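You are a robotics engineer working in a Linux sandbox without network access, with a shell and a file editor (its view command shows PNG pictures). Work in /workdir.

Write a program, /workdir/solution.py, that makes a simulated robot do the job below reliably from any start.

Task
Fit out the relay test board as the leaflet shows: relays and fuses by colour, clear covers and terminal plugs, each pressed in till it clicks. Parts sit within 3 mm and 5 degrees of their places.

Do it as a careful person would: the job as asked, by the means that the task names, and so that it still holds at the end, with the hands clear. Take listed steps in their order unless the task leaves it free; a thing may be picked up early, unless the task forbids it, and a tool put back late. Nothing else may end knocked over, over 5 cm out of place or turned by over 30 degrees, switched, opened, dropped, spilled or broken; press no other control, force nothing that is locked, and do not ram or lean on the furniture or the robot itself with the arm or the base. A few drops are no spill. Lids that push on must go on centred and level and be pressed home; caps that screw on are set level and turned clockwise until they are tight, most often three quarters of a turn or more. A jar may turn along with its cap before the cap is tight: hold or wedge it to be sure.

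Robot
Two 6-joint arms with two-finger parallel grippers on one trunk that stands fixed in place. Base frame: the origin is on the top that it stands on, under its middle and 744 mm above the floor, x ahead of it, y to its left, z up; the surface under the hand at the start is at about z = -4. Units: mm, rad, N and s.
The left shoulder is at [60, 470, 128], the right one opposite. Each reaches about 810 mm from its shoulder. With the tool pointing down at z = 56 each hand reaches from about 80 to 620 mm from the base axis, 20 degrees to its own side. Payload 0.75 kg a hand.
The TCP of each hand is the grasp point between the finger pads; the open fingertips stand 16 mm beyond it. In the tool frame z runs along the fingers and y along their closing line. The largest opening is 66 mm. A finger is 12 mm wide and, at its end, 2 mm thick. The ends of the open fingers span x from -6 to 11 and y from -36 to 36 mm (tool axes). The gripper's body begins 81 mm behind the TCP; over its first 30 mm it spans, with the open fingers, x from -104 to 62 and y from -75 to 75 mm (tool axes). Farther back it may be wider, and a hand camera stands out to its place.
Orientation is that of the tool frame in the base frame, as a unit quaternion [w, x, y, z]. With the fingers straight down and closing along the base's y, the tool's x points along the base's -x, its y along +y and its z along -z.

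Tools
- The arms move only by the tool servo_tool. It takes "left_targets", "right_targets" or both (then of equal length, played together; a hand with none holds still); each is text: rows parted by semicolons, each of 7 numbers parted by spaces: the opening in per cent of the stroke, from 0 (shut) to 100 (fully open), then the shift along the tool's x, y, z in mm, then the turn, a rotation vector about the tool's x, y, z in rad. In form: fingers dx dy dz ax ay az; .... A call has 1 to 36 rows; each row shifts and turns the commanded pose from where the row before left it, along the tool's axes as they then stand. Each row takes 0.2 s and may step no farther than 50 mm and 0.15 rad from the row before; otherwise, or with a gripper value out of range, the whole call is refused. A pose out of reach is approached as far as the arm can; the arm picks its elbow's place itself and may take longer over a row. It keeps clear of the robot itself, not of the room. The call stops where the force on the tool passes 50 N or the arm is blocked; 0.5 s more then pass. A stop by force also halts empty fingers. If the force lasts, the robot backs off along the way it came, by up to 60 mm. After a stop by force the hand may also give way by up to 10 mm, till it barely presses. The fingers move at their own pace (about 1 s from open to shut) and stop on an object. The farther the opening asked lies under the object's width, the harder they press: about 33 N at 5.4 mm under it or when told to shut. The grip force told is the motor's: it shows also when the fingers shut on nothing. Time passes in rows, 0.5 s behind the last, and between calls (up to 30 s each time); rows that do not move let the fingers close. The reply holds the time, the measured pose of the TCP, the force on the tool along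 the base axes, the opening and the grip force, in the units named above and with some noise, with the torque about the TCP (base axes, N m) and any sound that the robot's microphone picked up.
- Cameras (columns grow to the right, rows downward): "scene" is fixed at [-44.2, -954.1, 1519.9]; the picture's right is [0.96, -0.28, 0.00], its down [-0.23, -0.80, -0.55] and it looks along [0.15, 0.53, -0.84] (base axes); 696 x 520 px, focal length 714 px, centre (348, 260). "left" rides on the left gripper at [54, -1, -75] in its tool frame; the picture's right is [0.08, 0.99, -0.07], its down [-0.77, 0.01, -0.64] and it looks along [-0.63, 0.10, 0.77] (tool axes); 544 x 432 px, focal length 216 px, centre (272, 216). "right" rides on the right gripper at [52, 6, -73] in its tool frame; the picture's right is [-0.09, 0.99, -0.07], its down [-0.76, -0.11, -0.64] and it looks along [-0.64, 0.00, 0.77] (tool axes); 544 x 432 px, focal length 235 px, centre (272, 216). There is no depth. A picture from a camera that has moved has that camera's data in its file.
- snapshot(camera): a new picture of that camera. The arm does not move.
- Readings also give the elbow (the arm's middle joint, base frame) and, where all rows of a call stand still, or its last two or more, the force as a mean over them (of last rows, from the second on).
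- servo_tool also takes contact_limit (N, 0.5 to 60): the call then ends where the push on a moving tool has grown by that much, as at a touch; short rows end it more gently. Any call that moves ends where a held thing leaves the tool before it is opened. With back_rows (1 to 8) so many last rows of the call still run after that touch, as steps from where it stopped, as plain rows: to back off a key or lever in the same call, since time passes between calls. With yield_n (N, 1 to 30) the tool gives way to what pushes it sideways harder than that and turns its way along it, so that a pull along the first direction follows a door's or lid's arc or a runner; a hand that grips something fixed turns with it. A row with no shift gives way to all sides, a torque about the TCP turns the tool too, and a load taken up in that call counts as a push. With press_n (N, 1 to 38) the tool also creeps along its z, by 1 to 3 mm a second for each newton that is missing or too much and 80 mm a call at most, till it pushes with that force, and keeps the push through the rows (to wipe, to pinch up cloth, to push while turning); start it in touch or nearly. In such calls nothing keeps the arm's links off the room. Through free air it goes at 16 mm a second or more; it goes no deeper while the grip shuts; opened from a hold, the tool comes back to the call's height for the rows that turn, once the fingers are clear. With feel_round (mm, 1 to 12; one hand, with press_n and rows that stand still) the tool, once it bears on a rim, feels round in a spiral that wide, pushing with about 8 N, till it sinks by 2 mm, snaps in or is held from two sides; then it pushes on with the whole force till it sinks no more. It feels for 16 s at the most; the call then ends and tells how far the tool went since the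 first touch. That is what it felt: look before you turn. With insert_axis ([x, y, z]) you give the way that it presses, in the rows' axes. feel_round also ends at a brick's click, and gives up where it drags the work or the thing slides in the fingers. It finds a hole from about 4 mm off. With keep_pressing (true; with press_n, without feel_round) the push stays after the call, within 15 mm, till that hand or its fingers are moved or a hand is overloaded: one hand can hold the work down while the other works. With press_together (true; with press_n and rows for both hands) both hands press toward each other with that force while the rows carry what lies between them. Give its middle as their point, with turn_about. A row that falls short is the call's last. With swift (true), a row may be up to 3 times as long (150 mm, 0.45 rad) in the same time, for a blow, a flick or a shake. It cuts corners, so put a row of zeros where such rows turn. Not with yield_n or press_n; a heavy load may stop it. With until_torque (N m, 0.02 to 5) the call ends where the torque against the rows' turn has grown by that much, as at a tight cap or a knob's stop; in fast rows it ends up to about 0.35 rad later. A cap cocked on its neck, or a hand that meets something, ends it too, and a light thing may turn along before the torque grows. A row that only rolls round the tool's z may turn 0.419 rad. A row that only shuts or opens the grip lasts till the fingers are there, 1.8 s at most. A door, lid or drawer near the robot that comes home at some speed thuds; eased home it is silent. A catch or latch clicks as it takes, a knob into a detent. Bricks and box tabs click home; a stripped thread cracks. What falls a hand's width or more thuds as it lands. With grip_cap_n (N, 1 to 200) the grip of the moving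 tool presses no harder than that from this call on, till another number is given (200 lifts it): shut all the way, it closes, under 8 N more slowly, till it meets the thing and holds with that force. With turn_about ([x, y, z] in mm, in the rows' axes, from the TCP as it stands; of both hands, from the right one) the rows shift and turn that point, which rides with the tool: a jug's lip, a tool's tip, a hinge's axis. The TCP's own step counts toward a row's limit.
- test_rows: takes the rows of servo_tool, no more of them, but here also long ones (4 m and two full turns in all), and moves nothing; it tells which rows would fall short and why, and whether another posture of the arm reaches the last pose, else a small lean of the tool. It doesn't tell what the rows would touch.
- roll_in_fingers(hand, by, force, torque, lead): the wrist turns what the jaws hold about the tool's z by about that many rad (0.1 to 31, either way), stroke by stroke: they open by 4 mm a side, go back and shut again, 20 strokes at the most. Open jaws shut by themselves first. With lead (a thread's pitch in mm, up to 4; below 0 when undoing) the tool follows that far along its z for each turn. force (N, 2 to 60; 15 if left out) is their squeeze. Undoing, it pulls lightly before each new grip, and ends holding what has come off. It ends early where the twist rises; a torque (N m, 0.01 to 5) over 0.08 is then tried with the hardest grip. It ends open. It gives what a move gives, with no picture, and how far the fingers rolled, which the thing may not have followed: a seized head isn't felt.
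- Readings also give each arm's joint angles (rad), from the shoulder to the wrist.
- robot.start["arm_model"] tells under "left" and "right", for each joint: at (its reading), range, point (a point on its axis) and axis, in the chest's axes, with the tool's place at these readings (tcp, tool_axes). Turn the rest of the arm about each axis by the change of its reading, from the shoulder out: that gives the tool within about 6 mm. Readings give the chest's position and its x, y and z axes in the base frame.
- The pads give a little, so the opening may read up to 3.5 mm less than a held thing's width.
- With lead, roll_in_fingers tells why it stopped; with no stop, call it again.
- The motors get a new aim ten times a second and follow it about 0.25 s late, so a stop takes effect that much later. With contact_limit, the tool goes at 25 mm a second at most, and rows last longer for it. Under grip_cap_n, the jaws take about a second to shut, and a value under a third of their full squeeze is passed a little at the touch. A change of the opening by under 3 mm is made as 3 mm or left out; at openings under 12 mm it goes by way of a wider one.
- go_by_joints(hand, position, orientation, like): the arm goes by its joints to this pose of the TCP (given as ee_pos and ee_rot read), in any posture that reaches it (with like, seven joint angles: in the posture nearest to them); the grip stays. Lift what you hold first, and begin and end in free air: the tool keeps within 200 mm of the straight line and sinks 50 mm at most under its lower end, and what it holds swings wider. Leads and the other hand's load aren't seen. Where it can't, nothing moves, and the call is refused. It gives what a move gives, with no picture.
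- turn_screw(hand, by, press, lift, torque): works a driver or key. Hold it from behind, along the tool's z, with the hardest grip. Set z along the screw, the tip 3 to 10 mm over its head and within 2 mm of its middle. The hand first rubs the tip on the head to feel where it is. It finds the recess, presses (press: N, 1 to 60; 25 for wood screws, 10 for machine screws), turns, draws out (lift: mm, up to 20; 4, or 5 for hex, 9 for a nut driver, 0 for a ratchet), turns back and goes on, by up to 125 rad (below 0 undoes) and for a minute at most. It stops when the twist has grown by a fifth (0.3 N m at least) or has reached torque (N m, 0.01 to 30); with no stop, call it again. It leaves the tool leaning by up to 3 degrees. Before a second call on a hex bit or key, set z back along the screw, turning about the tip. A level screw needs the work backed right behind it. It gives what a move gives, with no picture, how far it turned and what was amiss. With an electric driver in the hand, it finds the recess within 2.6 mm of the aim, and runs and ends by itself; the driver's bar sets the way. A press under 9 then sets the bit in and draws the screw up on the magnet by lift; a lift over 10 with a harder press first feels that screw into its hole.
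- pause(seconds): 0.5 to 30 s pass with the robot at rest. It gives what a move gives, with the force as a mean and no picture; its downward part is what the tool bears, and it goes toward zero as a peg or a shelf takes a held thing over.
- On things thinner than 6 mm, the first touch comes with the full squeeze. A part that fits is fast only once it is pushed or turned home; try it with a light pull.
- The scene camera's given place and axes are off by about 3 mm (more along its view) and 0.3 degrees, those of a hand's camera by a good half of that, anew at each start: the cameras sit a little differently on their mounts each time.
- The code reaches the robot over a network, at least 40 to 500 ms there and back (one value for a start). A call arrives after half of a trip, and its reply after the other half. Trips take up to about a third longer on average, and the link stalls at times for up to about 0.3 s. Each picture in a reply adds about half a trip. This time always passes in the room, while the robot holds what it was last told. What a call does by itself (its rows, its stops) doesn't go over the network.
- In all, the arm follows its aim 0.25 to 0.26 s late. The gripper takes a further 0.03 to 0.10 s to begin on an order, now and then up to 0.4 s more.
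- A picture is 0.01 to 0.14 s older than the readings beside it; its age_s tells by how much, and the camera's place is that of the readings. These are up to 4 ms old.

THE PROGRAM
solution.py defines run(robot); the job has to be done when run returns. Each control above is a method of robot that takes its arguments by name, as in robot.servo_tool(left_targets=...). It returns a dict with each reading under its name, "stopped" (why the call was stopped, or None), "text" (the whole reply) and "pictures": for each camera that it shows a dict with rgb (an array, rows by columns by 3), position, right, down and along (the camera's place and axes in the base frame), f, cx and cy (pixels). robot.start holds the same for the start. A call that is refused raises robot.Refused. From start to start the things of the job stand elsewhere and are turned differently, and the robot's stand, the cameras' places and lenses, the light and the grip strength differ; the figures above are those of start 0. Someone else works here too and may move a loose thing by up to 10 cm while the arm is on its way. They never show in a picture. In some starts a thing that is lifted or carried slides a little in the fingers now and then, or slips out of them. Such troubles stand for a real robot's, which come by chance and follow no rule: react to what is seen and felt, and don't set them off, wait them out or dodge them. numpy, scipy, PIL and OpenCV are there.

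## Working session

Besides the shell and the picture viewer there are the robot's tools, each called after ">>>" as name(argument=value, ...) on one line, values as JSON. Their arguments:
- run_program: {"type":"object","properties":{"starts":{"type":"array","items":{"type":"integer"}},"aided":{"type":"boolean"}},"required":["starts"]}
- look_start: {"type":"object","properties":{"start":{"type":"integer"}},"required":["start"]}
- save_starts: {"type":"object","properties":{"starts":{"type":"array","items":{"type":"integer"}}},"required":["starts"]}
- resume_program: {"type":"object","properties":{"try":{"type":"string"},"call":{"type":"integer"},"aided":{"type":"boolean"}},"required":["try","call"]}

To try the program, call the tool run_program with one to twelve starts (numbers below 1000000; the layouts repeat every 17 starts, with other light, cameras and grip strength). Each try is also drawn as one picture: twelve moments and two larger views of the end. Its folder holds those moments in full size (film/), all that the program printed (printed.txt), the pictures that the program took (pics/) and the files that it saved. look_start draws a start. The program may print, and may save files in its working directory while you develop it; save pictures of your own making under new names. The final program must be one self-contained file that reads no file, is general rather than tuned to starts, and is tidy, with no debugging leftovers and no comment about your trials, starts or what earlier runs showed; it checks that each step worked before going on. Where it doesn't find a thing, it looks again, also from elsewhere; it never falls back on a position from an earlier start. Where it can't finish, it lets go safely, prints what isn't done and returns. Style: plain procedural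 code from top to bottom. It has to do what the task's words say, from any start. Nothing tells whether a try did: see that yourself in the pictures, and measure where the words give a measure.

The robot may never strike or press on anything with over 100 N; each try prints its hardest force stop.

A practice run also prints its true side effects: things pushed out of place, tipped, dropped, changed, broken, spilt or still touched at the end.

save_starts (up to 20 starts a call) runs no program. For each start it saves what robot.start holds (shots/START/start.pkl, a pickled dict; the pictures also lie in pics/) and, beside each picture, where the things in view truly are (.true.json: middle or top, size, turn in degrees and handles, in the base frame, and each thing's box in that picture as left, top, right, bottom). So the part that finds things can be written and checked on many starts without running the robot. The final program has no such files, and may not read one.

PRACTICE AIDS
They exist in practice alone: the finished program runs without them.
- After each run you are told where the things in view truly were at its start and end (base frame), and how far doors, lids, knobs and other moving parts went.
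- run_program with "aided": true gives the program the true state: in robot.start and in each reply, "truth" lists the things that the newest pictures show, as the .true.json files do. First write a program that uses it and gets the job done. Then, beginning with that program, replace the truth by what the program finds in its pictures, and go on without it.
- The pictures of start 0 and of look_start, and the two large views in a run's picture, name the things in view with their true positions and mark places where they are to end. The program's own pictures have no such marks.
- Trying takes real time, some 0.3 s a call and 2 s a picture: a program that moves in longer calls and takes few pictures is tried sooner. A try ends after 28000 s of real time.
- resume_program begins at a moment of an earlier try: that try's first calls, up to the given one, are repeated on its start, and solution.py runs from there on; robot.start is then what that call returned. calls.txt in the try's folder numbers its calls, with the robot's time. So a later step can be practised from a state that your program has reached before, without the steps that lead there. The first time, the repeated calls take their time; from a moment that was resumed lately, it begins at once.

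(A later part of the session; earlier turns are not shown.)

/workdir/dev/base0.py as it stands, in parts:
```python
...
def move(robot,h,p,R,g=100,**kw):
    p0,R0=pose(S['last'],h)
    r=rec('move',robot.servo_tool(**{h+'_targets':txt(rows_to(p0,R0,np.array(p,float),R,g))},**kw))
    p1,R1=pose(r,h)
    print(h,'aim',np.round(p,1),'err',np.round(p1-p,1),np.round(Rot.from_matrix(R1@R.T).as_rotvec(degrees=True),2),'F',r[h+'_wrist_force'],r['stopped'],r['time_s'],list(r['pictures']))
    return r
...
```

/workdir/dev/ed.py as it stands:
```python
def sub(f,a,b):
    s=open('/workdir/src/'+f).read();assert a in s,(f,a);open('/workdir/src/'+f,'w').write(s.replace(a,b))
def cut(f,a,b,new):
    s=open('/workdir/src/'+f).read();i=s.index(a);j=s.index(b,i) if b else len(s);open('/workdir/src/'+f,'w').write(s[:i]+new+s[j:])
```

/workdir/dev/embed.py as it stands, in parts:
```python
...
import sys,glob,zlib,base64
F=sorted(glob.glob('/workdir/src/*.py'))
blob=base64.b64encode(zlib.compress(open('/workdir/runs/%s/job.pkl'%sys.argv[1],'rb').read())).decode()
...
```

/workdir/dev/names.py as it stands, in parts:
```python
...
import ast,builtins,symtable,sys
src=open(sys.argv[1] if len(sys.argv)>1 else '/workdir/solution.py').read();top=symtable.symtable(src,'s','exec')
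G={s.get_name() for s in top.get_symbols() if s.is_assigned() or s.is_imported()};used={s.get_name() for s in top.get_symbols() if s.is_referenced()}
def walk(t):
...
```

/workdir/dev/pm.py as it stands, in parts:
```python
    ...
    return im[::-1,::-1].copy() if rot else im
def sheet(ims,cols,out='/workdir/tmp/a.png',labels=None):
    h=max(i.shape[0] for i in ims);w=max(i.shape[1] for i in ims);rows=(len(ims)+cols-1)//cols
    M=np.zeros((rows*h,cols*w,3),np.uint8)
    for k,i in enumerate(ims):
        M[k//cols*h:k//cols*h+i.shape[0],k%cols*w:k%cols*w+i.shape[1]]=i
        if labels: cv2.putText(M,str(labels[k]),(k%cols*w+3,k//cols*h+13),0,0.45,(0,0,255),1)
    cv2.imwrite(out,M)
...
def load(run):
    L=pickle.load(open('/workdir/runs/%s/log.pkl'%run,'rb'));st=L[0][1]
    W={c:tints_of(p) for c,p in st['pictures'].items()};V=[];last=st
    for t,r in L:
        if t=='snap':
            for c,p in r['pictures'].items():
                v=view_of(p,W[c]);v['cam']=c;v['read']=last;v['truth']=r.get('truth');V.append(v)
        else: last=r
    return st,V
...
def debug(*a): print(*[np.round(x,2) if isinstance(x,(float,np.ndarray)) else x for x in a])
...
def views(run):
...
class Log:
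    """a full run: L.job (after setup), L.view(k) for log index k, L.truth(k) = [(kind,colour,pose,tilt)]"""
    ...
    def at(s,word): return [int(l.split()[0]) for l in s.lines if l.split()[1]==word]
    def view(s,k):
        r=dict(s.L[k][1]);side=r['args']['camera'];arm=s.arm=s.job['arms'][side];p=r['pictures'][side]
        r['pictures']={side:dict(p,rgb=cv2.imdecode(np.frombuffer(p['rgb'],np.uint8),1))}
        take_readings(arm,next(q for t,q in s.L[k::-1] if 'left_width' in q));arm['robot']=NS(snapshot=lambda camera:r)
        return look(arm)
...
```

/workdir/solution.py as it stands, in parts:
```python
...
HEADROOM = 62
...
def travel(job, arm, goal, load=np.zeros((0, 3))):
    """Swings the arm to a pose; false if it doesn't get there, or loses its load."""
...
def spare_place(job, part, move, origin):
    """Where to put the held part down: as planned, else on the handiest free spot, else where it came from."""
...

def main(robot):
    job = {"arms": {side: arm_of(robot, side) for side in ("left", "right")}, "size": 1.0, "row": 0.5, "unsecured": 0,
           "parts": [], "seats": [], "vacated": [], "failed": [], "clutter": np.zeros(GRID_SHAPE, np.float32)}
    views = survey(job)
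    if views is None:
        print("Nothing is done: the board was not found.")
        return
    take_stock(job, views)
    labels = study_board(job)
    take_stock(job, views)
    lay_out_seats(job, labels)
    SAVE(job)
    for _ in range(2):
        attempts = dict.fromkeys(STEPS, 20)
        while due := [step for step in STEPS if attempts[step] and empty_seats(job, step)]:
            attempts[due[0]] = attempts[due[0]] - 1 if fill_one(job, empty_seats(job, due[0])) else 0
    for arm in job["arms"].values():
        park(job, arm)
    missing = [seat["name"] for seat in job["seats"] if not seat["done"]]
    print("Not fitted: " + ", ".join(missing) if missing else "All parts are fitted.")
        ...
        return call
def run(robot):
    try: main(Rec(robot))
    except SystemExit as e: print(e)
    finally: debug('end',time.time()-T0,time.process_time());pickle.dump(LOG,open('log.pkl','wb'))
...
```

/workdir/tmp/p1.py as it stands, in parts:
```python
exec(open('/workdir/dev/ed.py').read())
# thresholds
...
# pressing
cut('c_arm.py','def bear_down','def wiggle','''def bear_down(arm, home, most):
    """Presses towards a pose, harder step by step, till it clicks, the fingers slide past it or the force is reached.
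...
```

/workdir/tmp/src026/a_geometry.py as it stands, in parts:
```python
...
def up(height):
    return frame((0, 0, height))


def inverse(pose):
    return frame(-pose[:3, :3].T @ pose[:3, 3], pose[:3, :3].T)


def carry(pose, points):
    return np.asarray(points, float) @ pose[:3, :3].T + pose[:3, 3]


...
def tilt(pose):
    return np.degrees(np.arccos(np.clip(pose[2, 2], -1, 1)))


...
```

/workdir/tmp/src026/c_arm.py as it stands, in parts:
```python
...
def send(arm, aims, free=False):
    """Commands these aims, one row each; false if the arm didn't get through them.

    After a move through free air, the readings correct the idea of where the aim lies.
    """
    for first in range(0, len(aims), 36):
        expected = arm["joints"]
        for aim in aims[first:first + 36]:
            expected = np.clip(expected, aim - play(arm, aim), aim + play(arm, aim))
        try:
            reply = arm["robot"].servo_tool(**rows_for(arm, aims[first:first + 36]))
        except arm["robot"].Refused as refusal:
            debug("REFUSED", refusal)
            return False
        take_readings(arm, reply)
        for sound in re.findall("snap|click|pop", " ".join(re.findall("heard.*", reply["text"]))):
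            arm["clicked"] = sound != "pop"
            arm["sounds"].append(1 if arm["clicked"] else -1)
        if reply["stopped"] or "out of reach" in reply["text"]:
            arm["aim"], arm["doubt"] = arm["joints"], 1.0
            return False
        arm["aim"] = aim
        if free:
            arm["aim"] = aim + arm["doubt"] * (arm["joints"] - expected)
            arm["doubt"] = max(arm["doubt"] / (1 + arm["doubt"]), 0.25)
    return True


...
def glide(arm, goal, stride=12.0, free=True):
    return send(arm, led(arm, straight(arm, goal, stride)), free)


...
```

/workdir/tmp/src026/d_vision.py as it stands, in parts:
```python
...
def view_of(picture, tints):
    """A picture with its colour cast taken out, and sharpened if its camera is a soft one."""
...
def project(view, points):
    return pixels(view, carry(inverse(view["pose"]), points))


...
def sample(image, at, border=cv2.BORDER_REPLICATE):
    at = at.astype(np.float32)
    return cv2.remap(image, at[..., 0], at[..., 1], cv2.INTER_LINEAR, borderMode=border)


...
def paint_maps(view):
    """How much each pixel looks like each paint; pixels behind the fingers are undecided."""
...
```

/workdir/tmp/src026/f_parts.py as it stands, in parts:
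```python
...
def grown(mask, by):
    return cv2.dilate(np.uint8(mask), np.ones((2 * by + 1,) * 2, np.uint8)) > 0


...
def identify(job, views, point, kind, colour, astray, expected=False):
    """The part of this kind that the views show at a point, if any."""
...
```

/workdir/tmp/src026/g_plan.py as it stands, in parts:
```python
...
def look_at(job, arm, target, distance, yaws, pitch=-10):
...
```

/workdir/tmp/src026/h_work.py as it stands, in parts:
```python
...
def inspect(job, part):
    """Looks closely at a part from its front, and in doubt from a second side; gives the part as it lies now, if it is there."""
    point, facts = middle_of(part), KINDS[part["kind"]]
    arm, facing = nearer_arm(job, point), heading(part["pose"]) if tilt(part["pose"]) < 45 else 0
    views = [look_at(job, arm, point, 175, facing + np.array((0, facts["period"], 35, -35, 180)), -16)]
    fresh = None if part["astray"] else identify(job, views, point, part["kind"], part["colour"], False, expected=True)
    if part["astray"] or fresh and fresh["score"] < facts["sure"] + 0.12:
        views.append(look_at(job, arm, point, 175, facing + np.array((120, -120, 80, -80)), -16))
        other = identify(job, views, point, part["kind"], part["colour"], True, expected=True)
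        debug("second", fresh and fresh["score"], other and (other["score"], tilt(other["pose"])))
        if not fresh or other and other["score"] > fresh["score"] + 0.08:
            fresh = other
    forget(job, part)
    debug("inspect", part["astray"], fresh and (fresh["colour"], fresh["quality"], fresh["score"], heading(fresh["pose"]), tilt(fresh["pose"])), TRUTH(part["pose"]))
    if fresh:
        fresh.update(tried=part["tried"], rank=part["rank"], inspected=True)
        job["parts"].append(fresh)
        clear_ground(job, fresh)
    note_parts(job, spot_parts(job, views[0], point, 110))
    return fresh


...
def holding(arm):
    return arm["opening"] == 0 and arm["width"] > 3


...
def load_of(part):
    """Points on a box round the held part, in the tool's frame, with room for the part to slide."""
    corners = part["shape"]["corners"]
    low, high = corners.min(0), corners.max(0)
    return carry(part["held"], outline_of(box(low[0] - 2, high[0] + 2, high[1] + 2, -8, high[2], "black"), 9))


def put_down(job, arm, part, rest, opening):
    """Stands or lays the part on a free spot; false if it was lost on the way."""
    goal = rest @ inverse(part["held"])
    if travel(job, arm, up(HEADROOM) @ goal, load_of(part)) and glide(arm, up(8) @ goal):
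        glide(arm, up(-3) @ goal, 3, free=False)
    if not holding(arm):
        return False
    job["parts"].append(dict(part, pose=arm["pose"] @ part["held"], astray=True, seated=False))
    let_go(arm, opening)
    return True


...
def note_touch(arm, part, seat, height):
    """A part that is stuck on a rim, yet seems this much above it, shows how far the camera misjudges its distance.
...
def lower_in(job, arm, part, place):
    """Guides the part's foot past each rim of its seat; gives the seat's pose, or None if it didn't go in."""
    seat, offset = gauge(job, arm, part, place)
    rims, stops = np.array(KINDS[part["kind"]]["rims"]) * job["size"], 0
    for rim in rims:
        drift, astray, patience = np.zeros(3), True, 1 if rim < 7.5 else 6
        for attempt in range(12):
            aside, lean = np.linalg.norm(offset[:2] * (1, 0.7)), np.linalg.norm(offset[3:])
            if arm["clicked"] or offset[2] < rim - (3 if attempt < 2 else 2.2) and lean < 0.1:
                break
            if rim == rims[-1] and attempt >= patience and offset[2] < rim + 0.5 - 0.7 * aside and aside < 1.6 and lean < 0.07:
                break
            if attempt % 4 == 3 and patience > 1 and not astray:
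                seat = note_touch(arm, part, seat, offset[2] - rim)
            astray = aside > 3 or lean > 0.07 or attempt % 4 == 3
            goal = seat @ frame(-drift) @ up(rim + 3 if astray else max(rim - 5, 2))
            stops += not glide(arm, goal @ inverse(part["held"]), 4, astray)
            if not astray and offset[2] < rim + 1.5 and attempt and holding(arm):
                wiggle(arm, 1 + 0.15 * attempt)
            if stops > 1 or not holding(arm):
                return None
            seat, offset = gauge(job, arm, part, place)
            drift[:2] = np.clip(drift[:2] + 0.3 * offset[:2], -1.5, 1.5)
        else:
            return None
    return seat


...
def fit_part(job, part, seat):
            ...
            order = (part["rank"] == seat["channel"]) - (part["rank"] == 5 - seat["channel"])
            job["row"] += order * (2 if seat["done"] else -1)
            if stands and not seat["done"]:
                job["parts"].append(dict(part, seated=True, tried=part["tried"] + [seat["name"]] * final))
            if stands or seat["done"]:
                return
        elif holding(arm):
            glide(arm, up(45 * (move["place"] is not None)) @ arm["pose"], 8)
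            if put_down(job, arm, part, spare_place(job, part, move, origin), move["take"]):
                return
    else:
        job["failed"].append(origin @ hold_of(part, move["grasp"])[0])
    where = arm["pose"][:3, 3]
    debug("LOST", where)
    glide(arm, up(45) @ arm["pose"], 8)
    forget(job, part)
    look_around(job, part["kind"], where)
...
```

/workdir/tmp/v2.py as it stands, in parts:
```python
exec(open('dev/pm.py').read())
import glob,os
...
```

```bash
cd /workdir && cat dev/ed.py; cat > tmp/e.py <<'E'
exec(open('dev/ed.py').read())
sub('src/h_work.py','''    if part["astray"] or fresh and fresh["score"] < facts["sure"] + 0.12:
        views.append(look_at(job, arm, point, 175, facing + np.array((120, -120, 80, -80)), -16))
        other = identify(job, views, point, part["kind"], part["colour"], True, expected=True)
        debug("second", fresh and fresh["score"], other and (other["score"], tilt(other["pose"])))
        if not fresh or other and other["score"] > fresh["score"] + 0.08:
            fresh = other
''','''    if part["astray"] or fresh and fresh["score"] < facts["sure"] + 0.15:
        views.append(look_at(job, arm, point, 175, facing + np.array((120, -120, 80, -80)), -16))
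        readings = [identify(job, views, point, part["kind"], part["colour"], astray, expected=True) for astray in {part["astray"], True}]
        debug("second", fresh and fresh["score"], [one and (round(one["score"], 2), round(tilt(one["pose"]))) for one in readings])
        fresh = max(filter(None, readings), key=lambda one: one["score"] - 0.05 * one["astray"], default=fresh)
''')
sub('src/h_work.py','''        note_touch(arm, part, seat, offset[2] - rim)
        glide(arm, up(max(rim''','''        if np.linalg.norm(offset[3:]) < 0.09:
            note_touch(arm, part, seat, offset[2] - rim)
        glide(arm, up(max(rim''')
E
python tmp/e.py; dev/lg.sh 026_start66 300 330 | cut -c1-150; python - <<'E'
import pickle
L=pickle.load(open('/workdir/runs/026_start61/log.pkl','rb'))
print([ (t['name'],t['centre'],t['size'],t['yaw']) for t in L[0][1]['truth'] if t['name'].split()[-1] not in ('relay','fuse','plug','cover')])
E
```

```text
def sub(f,a,b):
    s=open('/workdir/src/'+f).read();assert a in s,(f,a);open('/workdir/src/'+f,'w').write(s.replace(a,b))
def cut(f,a,b,new):
    s=open('/workdir/src/'+f).read();i=s.index(a);j=s.index(b,i) if b else len(s);open('/workdir/src/'+f,'w').write(s[:i]+new+s[j:])
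300 near 0.43 1.02 [0.5 -1 -0.6 0.2 -0.6 0.3] [0.4 1.1 0.4] T:fus 198 180 15 y-176 t0
301 down [0 0.3 0.1] [1.2 -1.6 4.4]
302 grip 28.6 28.96
304 held 0.59 [-0.1 0 1.2 0.3 0.4 0.3] T:fus 198 181 77 y-176 t0
307 gauge [-0.7 0.3 18 0 0.8 -0.3] q 0.56 held [0 0 1.2 0.3 0.6 0.4] F 4.1 T:fus 245 20 49 y-166 t1
309 gauge [-0.2 0.4 6.1 -0.1 0.5 0.3] q 0.54 held [0 0.1 1.4 0.2 0.7 0.4] F 4.5 T:fus 246 21 37 y-166 t0
310 press 9 [2.1 -4.3 17] [-0.2 -0.1 -0.6] False 28.6
311 press 16 [-6.3 12.4 20] [-0.2 0.6 -1.3] False 28.6
312 press 23 [2.4 -8 19] [-0.1 0.2 -1.1] False 28.6
313 press 30 [2.5 -7.5 22.7] [-0.5 -0.2 -1.6] False 28.1
314 press 37 [0.3 -1.4 20] [-0.7 0.3 -7.1] False 28.1
316 SLID 0.14 0.51 [-0.5 -0.2 -5.1 0.9 0.5 0.9]
316 gauge [0 0.4 -0.5 -0.5 0.5 0.1] q 0.51 held [0 0 0 0 0 0] F 2.1 T:fus 246 21 31 y-166 t0
317 press 9 [2.7 -5.5 5.8] [-0.1 0.3 -0.8] False 28.1
318 press 16 [-3.6 9.8 18] [-0.2 -0.1 -0.9] False 28.1
319 press 23 [3.1 -9.3 18.8] [-0.2 0 -1.4] False 28.1
320 press 30 [1.4 -2.7 20.6] [0 0.1 -2.3] False 28.1
321 press 37 [-1.4 3.2 24.3] [0 -0.1 -3.2] False 28.1
323 gauge [0.2 -0.4 -0.7 -0.4 0.5 0.2] q 0.56 held [-0.2 0.1 -1.9 -0.1 0.2 0.2] F 0.5 T:fus 246 20 31 y-166 t0
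328 check 0.42 [-0.2 0 0.4 0.6 0.4 0.4] T:fus 246 20 31 y-166 t0
328 === fill blue fuse 3 []
[('drink bottle', [161.0, -226.0, 111.0], [68.0, 68.0, 225.0], -79.0)]Traceback (most recent call last):
  File "/workdir/tmp/e.py", line 2, in <module>
    sub('src/h_work.py','''    if part["astray"] or fresh and fresh["score"] < facts["sure"] + 0.12:
    ~~~^^^^^^^^^^^^^^^^^^^^^^^^^^^^^^^^^^^^^^^^^^^^^^^^^^^^^^^^^^^^^^^^^^^^^^^^^^^^^^^^^^^^^^^^^^^^^
            views.append(look_at(job, arm, point, 175, facing + np.array((120, -120, 80, -80)), -16))
            ^^^^^^^^^^^^^^^^^^^^^^^^^^^^^^^^^^^^^^^^^^^^^^^^^^^^^^^^^^^^^^^^^^^^^^^^^^^^^^^^^^^^^^^^^
    ...<8 lines>...
            fresh = max(filter(None, readings), key=lambda one: one["score"] - 0.05 * one["astray"], default=fresh)
            ^^^^^^^^^^^^^^^^^^^^^^^^^^^^^^^^^^^^^^^^^^^^^^^^^^^^^^^^^^^^^^^^^^^^^^^^^^^^^^^^^^^^^^^^^^^^^^^^^^^^^^^
    ''')
    ^^^^
  File "<string>", line 2, in sub
FileNotFoundError: [Errno 2] No such file or directory: '/workdir/src/src/h_work.py'
```

```bash
cd /workdir && sed -i "s#sub('src/#sub('#" tmp/e.py && python tmp/e.py && cat > tmp/lf.py <<'E'
exec(open('dev/pm.py').read())
import glob,os,sys
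ims=[]
for d in sorted(glob.glob('runs/'+sys.argv[1])):
    run=os.path.basename(d);L=Log(run);job=L.job
    best=None
    xs,ys=np.meshgrid(np.arange(760,330,-1.0),np.arange(480,-480,-1.0),indexing='ij')
    P=np.dstack([xs,ys,np.full(xs.shape,job['floor']-2)]);out=np.zeros((*xs.shape,3),np.float32);dist=np.full(xs.shape,1e9)
    for k in [k for k in L.snaps if k<53]:
        v=L.view(k);paint_maps(v);at=project(v,P)
        ok=sample(np.float32(~grown(v['hidden'],3)),at.clip(-9,9999),cv2.BORDER_CONSTANT)>0.99
        z=carry(inverse(v['pose']),P);dd=np.where(ok&(z[...,2]>50),np.linalg.norm(z,axis=2),1e9)
        m=dd<dist;out[m]=sample(v['rgb'],at)[m];dist[m]=dd[m]
    im=np.uint8(np.clip(out[...,::-1]*215,0,255));cv2.putText(im:=np.ascontiguousarray(im),run[-7:],(5,25),0,0.8,(0,0,255),2);ims.append(cv2.resize(im,None,fx=0.68,fy=0.68,interpolation=cv2.INTER_AREA))
while len(ims)%3: ims.append(ims[0]*0)
cv2.imwrite('tmp/a.png',np.vstack([np.hstack(ims[i:i+3]) for i in range(0,len(ims),3)]))
E
time python tmp/lf.py '026*'
```

```text
real	0m41.397s
user	0m39.085s
sys	0m1.072s
```

View /workdir/tmp/a.png

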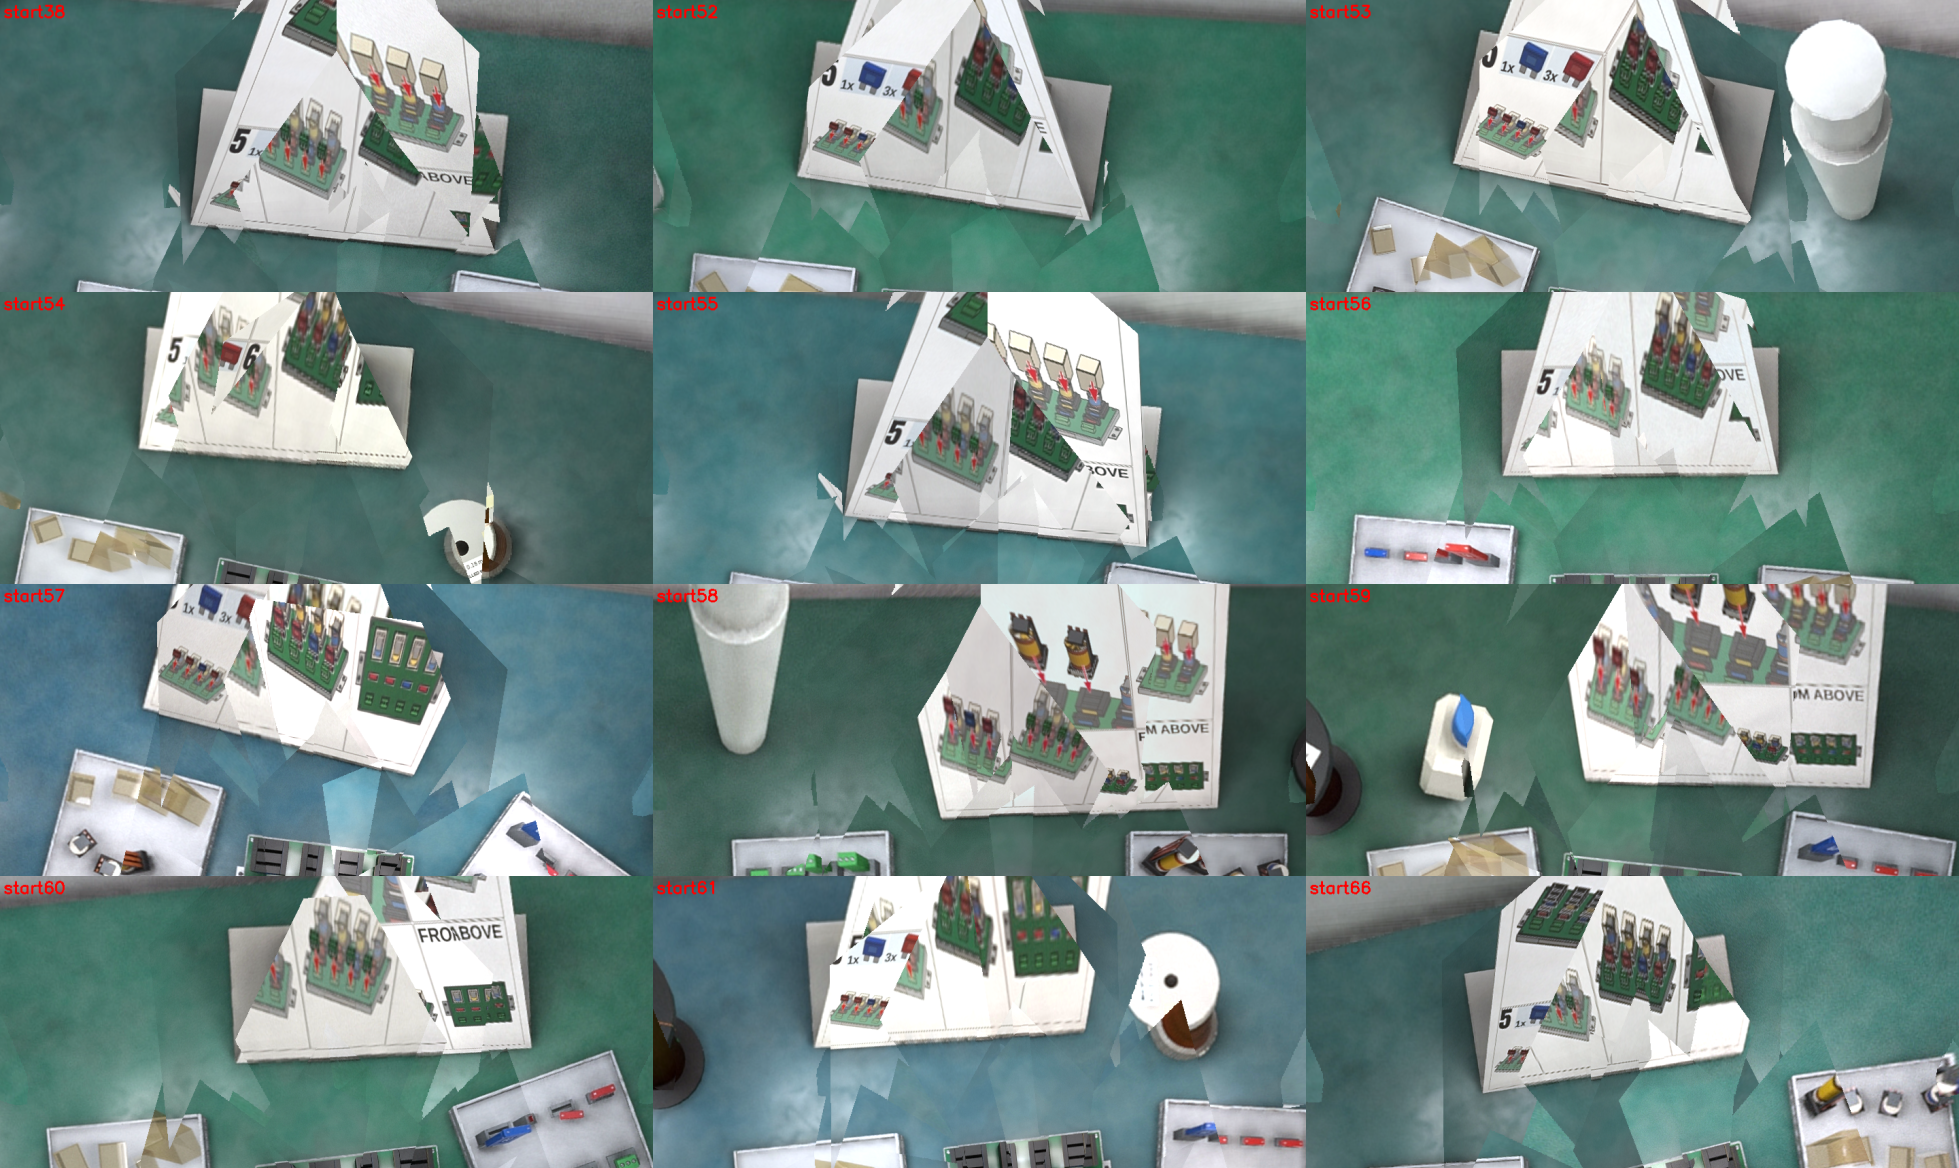

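```bash
cd /workdir && cat > tmp/lf.py <<'E'
exec(open('dev/pm.py').read())
import glob,os,sys
ims=[]
P=np.array([(560+0.3*z,y,z) for y in np.linspace(-230,230,12) for z in np.linspace(150,330,6)])
for d in sorted(glob.glob('runs/'+sys.argv[1])):
    run=os.path.basename(d);L=Log(run);job=L.job
    p=L.L[0][1]['pictures']['scene'];v=view_of(p,dict(white=255,blur=0,bench=None))
    at=project(v,np.array([(560+0.3*z,y,z) for y in (-280,280) for z in (0,330)]));c=at.mean(0);h=np.ptp(at,axis=0).max()/2;s=160/h
    im=cv2.warpAffine(p['rgb'],np.array([[s,0,160-s*c[0]],[0,s,130-s*c[1]]]),(320,260),flags=cv2.INTER_CUBIC)[...,::-1].copy()
    cv2.putText(im,run[-2:],(5,25),0,0.8,(0,0,255),2);ims.append(im)
while len(ims)%6: ims.append(ims[0]*0)
cv2.imwrite('tmp/a.png',np.vstack([np.hstack(ims[i:i+6]) for i in range(0,len(ims),6)]))
E
time python tmp/lf.py '02[56]*'
```

```text
real	0m3.431s
user	0m2.756s
sys	0m0.434s
```

View /workdir/tmp/a.png

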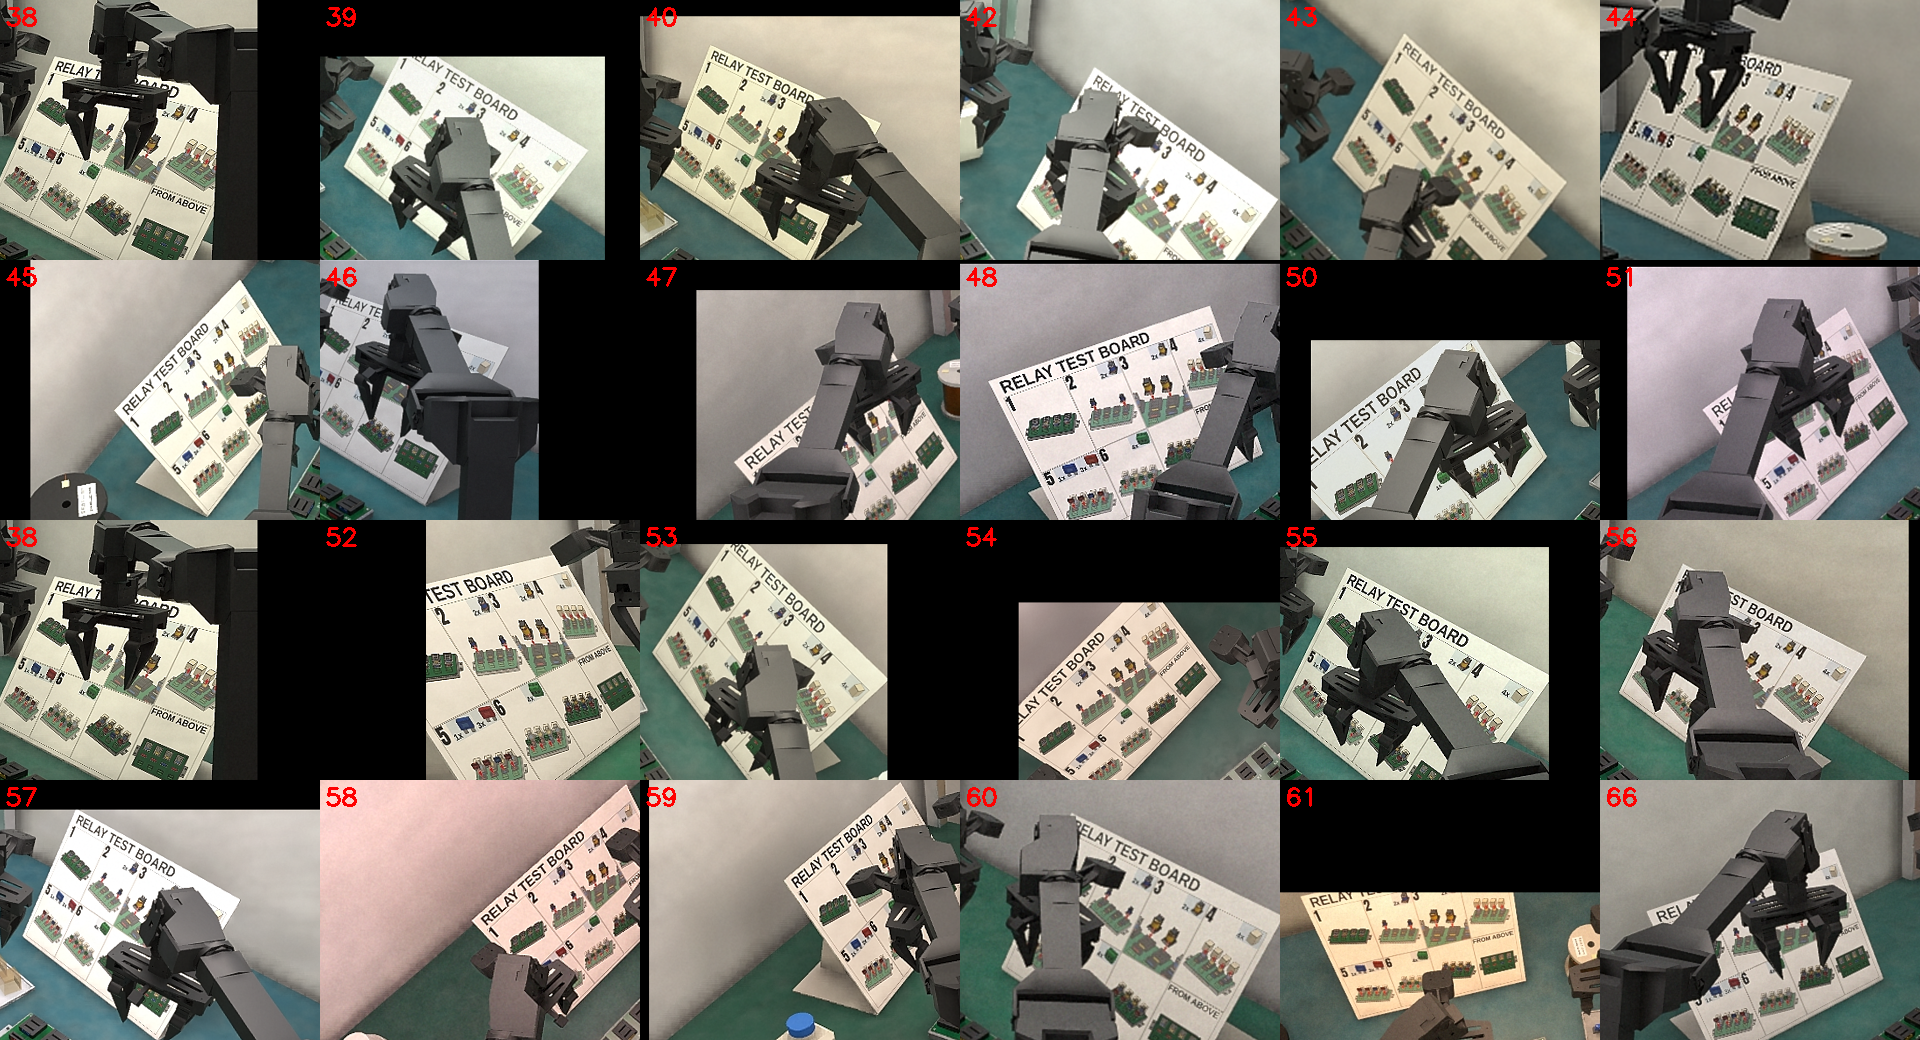

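```bash
cd /workdir && cat > tmp/e.py <<'E'
exec(open('dev/ed.py').read())
cut('h_work.py','def put_down(','    if not holding(arm):\n        return False\n    job["parts"].append(dict(part, pose=arm','''def put_down(job, arm, part, rests, opening):
    """Sets the part down in the first of these poses that the arm gets to; false if it was lost on the way."""
    for rest in rests:
        goal = rest @ inverse(part["held"])
        if holding(arm) and travel(job, arm, up(HEADROOM) @ goal, load_of(part)):
            if glide(arm, up(8) @ goal):
                glide(arm, up(-3) @ goal, 3, free=False)
            break
''')
sub('h_work.py','put_down(job, arm, part, spare_place(job, part, move, origin), move["take"])','put_down(job, arm, part, [spare_place(job, part, move, origin), origin], move["take"])')
sub('c_arm.py','''        except arm["robot"].Refused as refusal:
            debug("REFUSED", refusal)
''','''        except arm["robot"].Refused:
            debug("REFUSED")
''')
E
python tmp/e.py; cat > dev/final.py <<'E'
import ast,glob,sys
s=''.join(open(f).read() for f in sorted(glob.glob('/workdir/src/*.py')));lines=s.split('\n');drop=set()
for n in ast.walk(ast.parse(s)):
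    if isinstance(n,ast.Expr) and isinstance(n.value,ast.Call) and getattr(n.value.func,'id','') in('debug','SAVE'): drop|=set(range(n.lineno-1,n.end_lineno))
s='\n'.join(l for i,l in enumerate(lines) if i not in drop).replace('def main(robot):','def run(robot):')
ast.parse(s);assert not any(w in s for w in('debug','TRUTH','SAVE','truth','open(','pickle'))
open(sys.argv[1] if sys.argv[1:] else '/workdir/solution.py','w').write(s)
E
python dev/final.py && cat dev/names.py | head -30; python dev/names.py | head -20; wc solution.py; awk 'length>130' solution.py | wc -l; awk 'length>120' solution.py | wc -l; python -m pyflakes solution.py 2>&1 | head -3; grep -c REFUSED runs/02[56]*/debug.txt | grep -v ':0'
```

```text
# undefined / unused names in solution.py
import ast,builtins,symtable,sys
src=open(sys.argv[1] if len(sys.argv)>1 else '/workdir/solution.py').read();top=symtable.symtable(src,'s','exec')
G={s.get_name() for s in top.get_symbols() if s.is_assigned() or s.is_imported()};used={s.get_name() for s in top.get_symbols() if s.is_referenced()}
def walk(t):
    free=set()
    for c in t.get_children(): free|=walk(c)
    for s in t.get_symbols():
        n=s.get_name()
        if s.is_global() and s.is_referenced():
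            used.add(n)
            if n not in G and not hasattr(builtins,n): print('undefined',n,'in',t.get_name())
        if t is not top and s.is_local() and not s.is_referenced() and n not in free and n not in('_','.0'): print('unused',n,'in',t.get_name())
    return free|{s.get_name() for s in t.get_symbols() if s.is_free()}
walk(top);print('unused globals',G-used)
unused outline in prism
unused paint in loft
unused middle in loft
unused width in knuckle_faces
unused outline in knuckle_faces
unused pose in clears_body
unused arm in swing
unused start in swing
unused goal in swing
unused offsets in fit
unused merits in fit
unused widths in fit
unused blades in mount_camera
unused knuckles in mount_camera
unused plan in spot_board
unused sight in spot_board
unused best in spot_board
unused pitch in spot_board
unused middle in rests_of
unused part in neighbours_of
 1834 11521 90907 solution.py
5
30
python3.13: No module named pyflakes
```

```bash
cd /workdir && cat > dev/names2.py <<'E'
import ast,collections,re
s=open('/workdir/solution.py').read();t=ast.parse(s)
for f in t.body:
    if isinstance(f,ast.FunctionDef):
        st={n.id for n in ast.walk(f) if isinstance(n,ast.Name) and isinstance(n.ctx,ast.Store)}|{a.arg for a in f.args.args}
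        ld={n.id for n in ast.walk(f) if isinstance(n,ast.Name) and isinstance(n.ctx,ast.Load)}
        if st-ld-{'_'}: print('unused',f.name,st-ld-{'_'})
ld={n.id for n in ast.walk(t) if isinstance(n,ast.Name) and isinstance(n.ctx,ast.Load)}
print('globals',[f.name for f in t.body if isinstance(f,ast.FunctionDef) and f.name not in ld],[n.id for f in t.body if isinstance(f,ast.Assign) for n in ast.walk(f.targets[0]) if isinstance(n,ast.Name) and n.id not in ld])
rd={n.slice.value for n in ast.walk(t) if isinstance(n,ast.Subscript) and isinstance(n.ctx,ast.Load) and isinstance(n.slice,ast.Constant)}
wr={k.value for n in ast.walk(t) if isinstance(n,ast.Dict) for k in n.keys if isinstance(k,ast.Constant)}|{n.slice.value for n in ast.walk(t) if isinstance(n,ast.Subscript) and isinstance(n.ctx,ast.Store) and isinstance(n.slice,ast.Constant)}
print('keys',wr-rd)
F={f.name for f in t.body if isinstance(f,ast.FunctionDef)}
for f in t.body:
    if isinstance(f,ast.FunctionDef):
        sh=({n.id for n in ast.walk(f) if isinstance(n,ast.Name) and isinstance(n.ctx,ast.Store)}|{a.arg for a in f.args.args})&F
        if sh: print('shadow',f.name,sh)
for i,l in enumerate(s.split('\n'),1):
    if len(l)>120: print(i,len(l),l.strip()[:140])
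E
python dev/names2.py; python dev/names.py | grep -v '^unused [a-z_]* in'
```

```text
unused risk {'tool'}
globals ['run'] []
keys {'clear', 'edge', 'cream', 'plug', 'slot', 'blue', 'copper', 'part', 'metal', 'relay', 'edges', 'searched', 'cover', 'iron', 'laminate', 'yellow', 'green', 'black', 'parked', 'fuse', 'finger', 'red'}
shadow visible_edges {'usable'}
183 122 faces += top_mark(circle(0.82, y, 2.94, 12), 26.09, "black") + top_mark(circle(0.82, y, 1.81, 12), 26.14, "metal")
374 124 return [joints for joints in path if joints is not None and np.abs(joints - arm["joints"]).max() < 2] or [arm["joints"]]
597 130 "paint": paints[inner[keep]], "beside": paints[outer[keep]], "sheen": np.clip(1.2 - 2 * facing[edge[keep]], 0.1, 0.6),
670 123 pose, support, information = max(trials, key=lambda t: t[1] - 0.5 * gap(t[0], prior) @ firmness @ gap(t[0], prior))
852 122 return (along > 0.5) & (np.linalg.norm(hues - along[..., None] * bench, axis=2) < 0.3 * np.linalg.norm(bench) * along)
987 131 return cv2.GaussianBlur(plan, (0, 0), 2.4 if paint == "clear" else 1) / {"clear": 3, "green": 2.4, "copper": 1.8}.get(paint, 1)
998 122 reach = (11 + 3 * (kind == "cover") + 12 * (len(views) > 1)) * view["f"] / np.linalg.norm(point - view["pose"][:3, 3])
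1003 130 part = {"kind": kind, "colour": colour, "shape": shape, "pose": rest, "astray": astray, "seen": 1, "rank": 0, "tried": []}
1013 124 if best["score"] < facts["sure"] - 0.08 * (astray or expected) or share_in_view(view, best) < 0.7 or clashes(job, best):
1031 121 if kind in kinds and PAINTS.index(paint) in shape["paint"] and (paint != "black" or kind == "relay")}
1039 129 parts = list(filter(None, (identify(job, [view], point, kind, colour, astray) for kind, colour in suspects.items())))
1131 123 links = (links[:, None] + [(0, 0, -35), (22, 22, -30), (22, -22, -30), (-22, 22, -30), (-22, -22, -30)]).reshape(-1, 3)
1132 123 points = np.vstack([carry(true_pose(arm, joints, arm["error"]), np.vstack([hand_outline(round(width)), load])), links])
1149 126 stops = [joints - (0, lift * (forward(arm, joints)[0][2, 3] < 250), 0, 0, 0, 0) for joints in (arm["joints"], target)]
1235 127 cost += 40 * sum(np.linalg.norm(gap(failed, pose @ hold) * np.repeat((1, 60), 3)) < 15 for failed in job["failed"])
1293 135 ends = sorted(((grasps_at(job, part, job["board"] @ place), place) for place in places), key=lambda end: cheapest(here, end[0])[0])
1297 140 best = min(best, (*cheapest_usable(job, part, here, there, job["board"] @ place), there, place, None), key=lambda move: move[0])
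1323 126 choices.append((risk(heights, arm, joints, move["take"]) + number // 8 + abs(joints[5] - arm["joints"][5]), rest))
1324 125 return next((rest for _, rest in sorted(choices, key=lambda choice: choice[0]) if clears_body(arm, rest @ hold)), origin)
1334 129 """Looks closely at a part from its front, and in doubt from a second side; gives the part as it lies now, if it is there."""
1341 138 readings = [identify(job, views, point, part["kind"], part["colour"], astray, expected=True) for astray in {part["astray"], True}]
1387 133 rough = max((track(view, part["shape"], swivelled(part, about("z", yaw)), 15, firmness) for yaw in (0, -15, 15)), key=quality_of)
1529 127 if rim == rims[-1] and attempt >= patience and offset[2] < rim + 0.5 - 0.7 * aside and aside < 1.6 and lean < 0.07:
1594 122 if not travel(job, arm, up(HEADROOM) @ job["board"] @ move["place"] @ hold_of(part, move["grasp"])[0], load_of(part)):
1610 125 others = [thing for thing in fixtures(job, up(-0.5) @ board) if np.linalg.norm(gap(thing[1], board @ seat["place"])) > 1]
1637 128 """If more parts are fitted than have clicked and not popped since, sees to those that look amiss or are near this place."""
1644 125 exposed.sort(key=lambda seat: (standing(job, view, seat) is not None, np.linalg.norm(gap(seat["place"], place)[:2])))
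1736 122 STEPS = (("relay", "blue"), ("relay", "yellow"), ("cover", "clear"), ("fuse", "blue"), ("fuse", "red"), ("plug", "green"))
1777 125 note_parts(job, [part for arm, view in views for part in spot_parts(job, view, np.array([270, 300 * arm["sign"]]), 300)])
1779 127 job["last seen"] = {kind: job["board"][:3, 3] for kind in KINDS} | {part["kind"]: middle_of(part) for part in job["parts"]}
unused globals {'run'}
```

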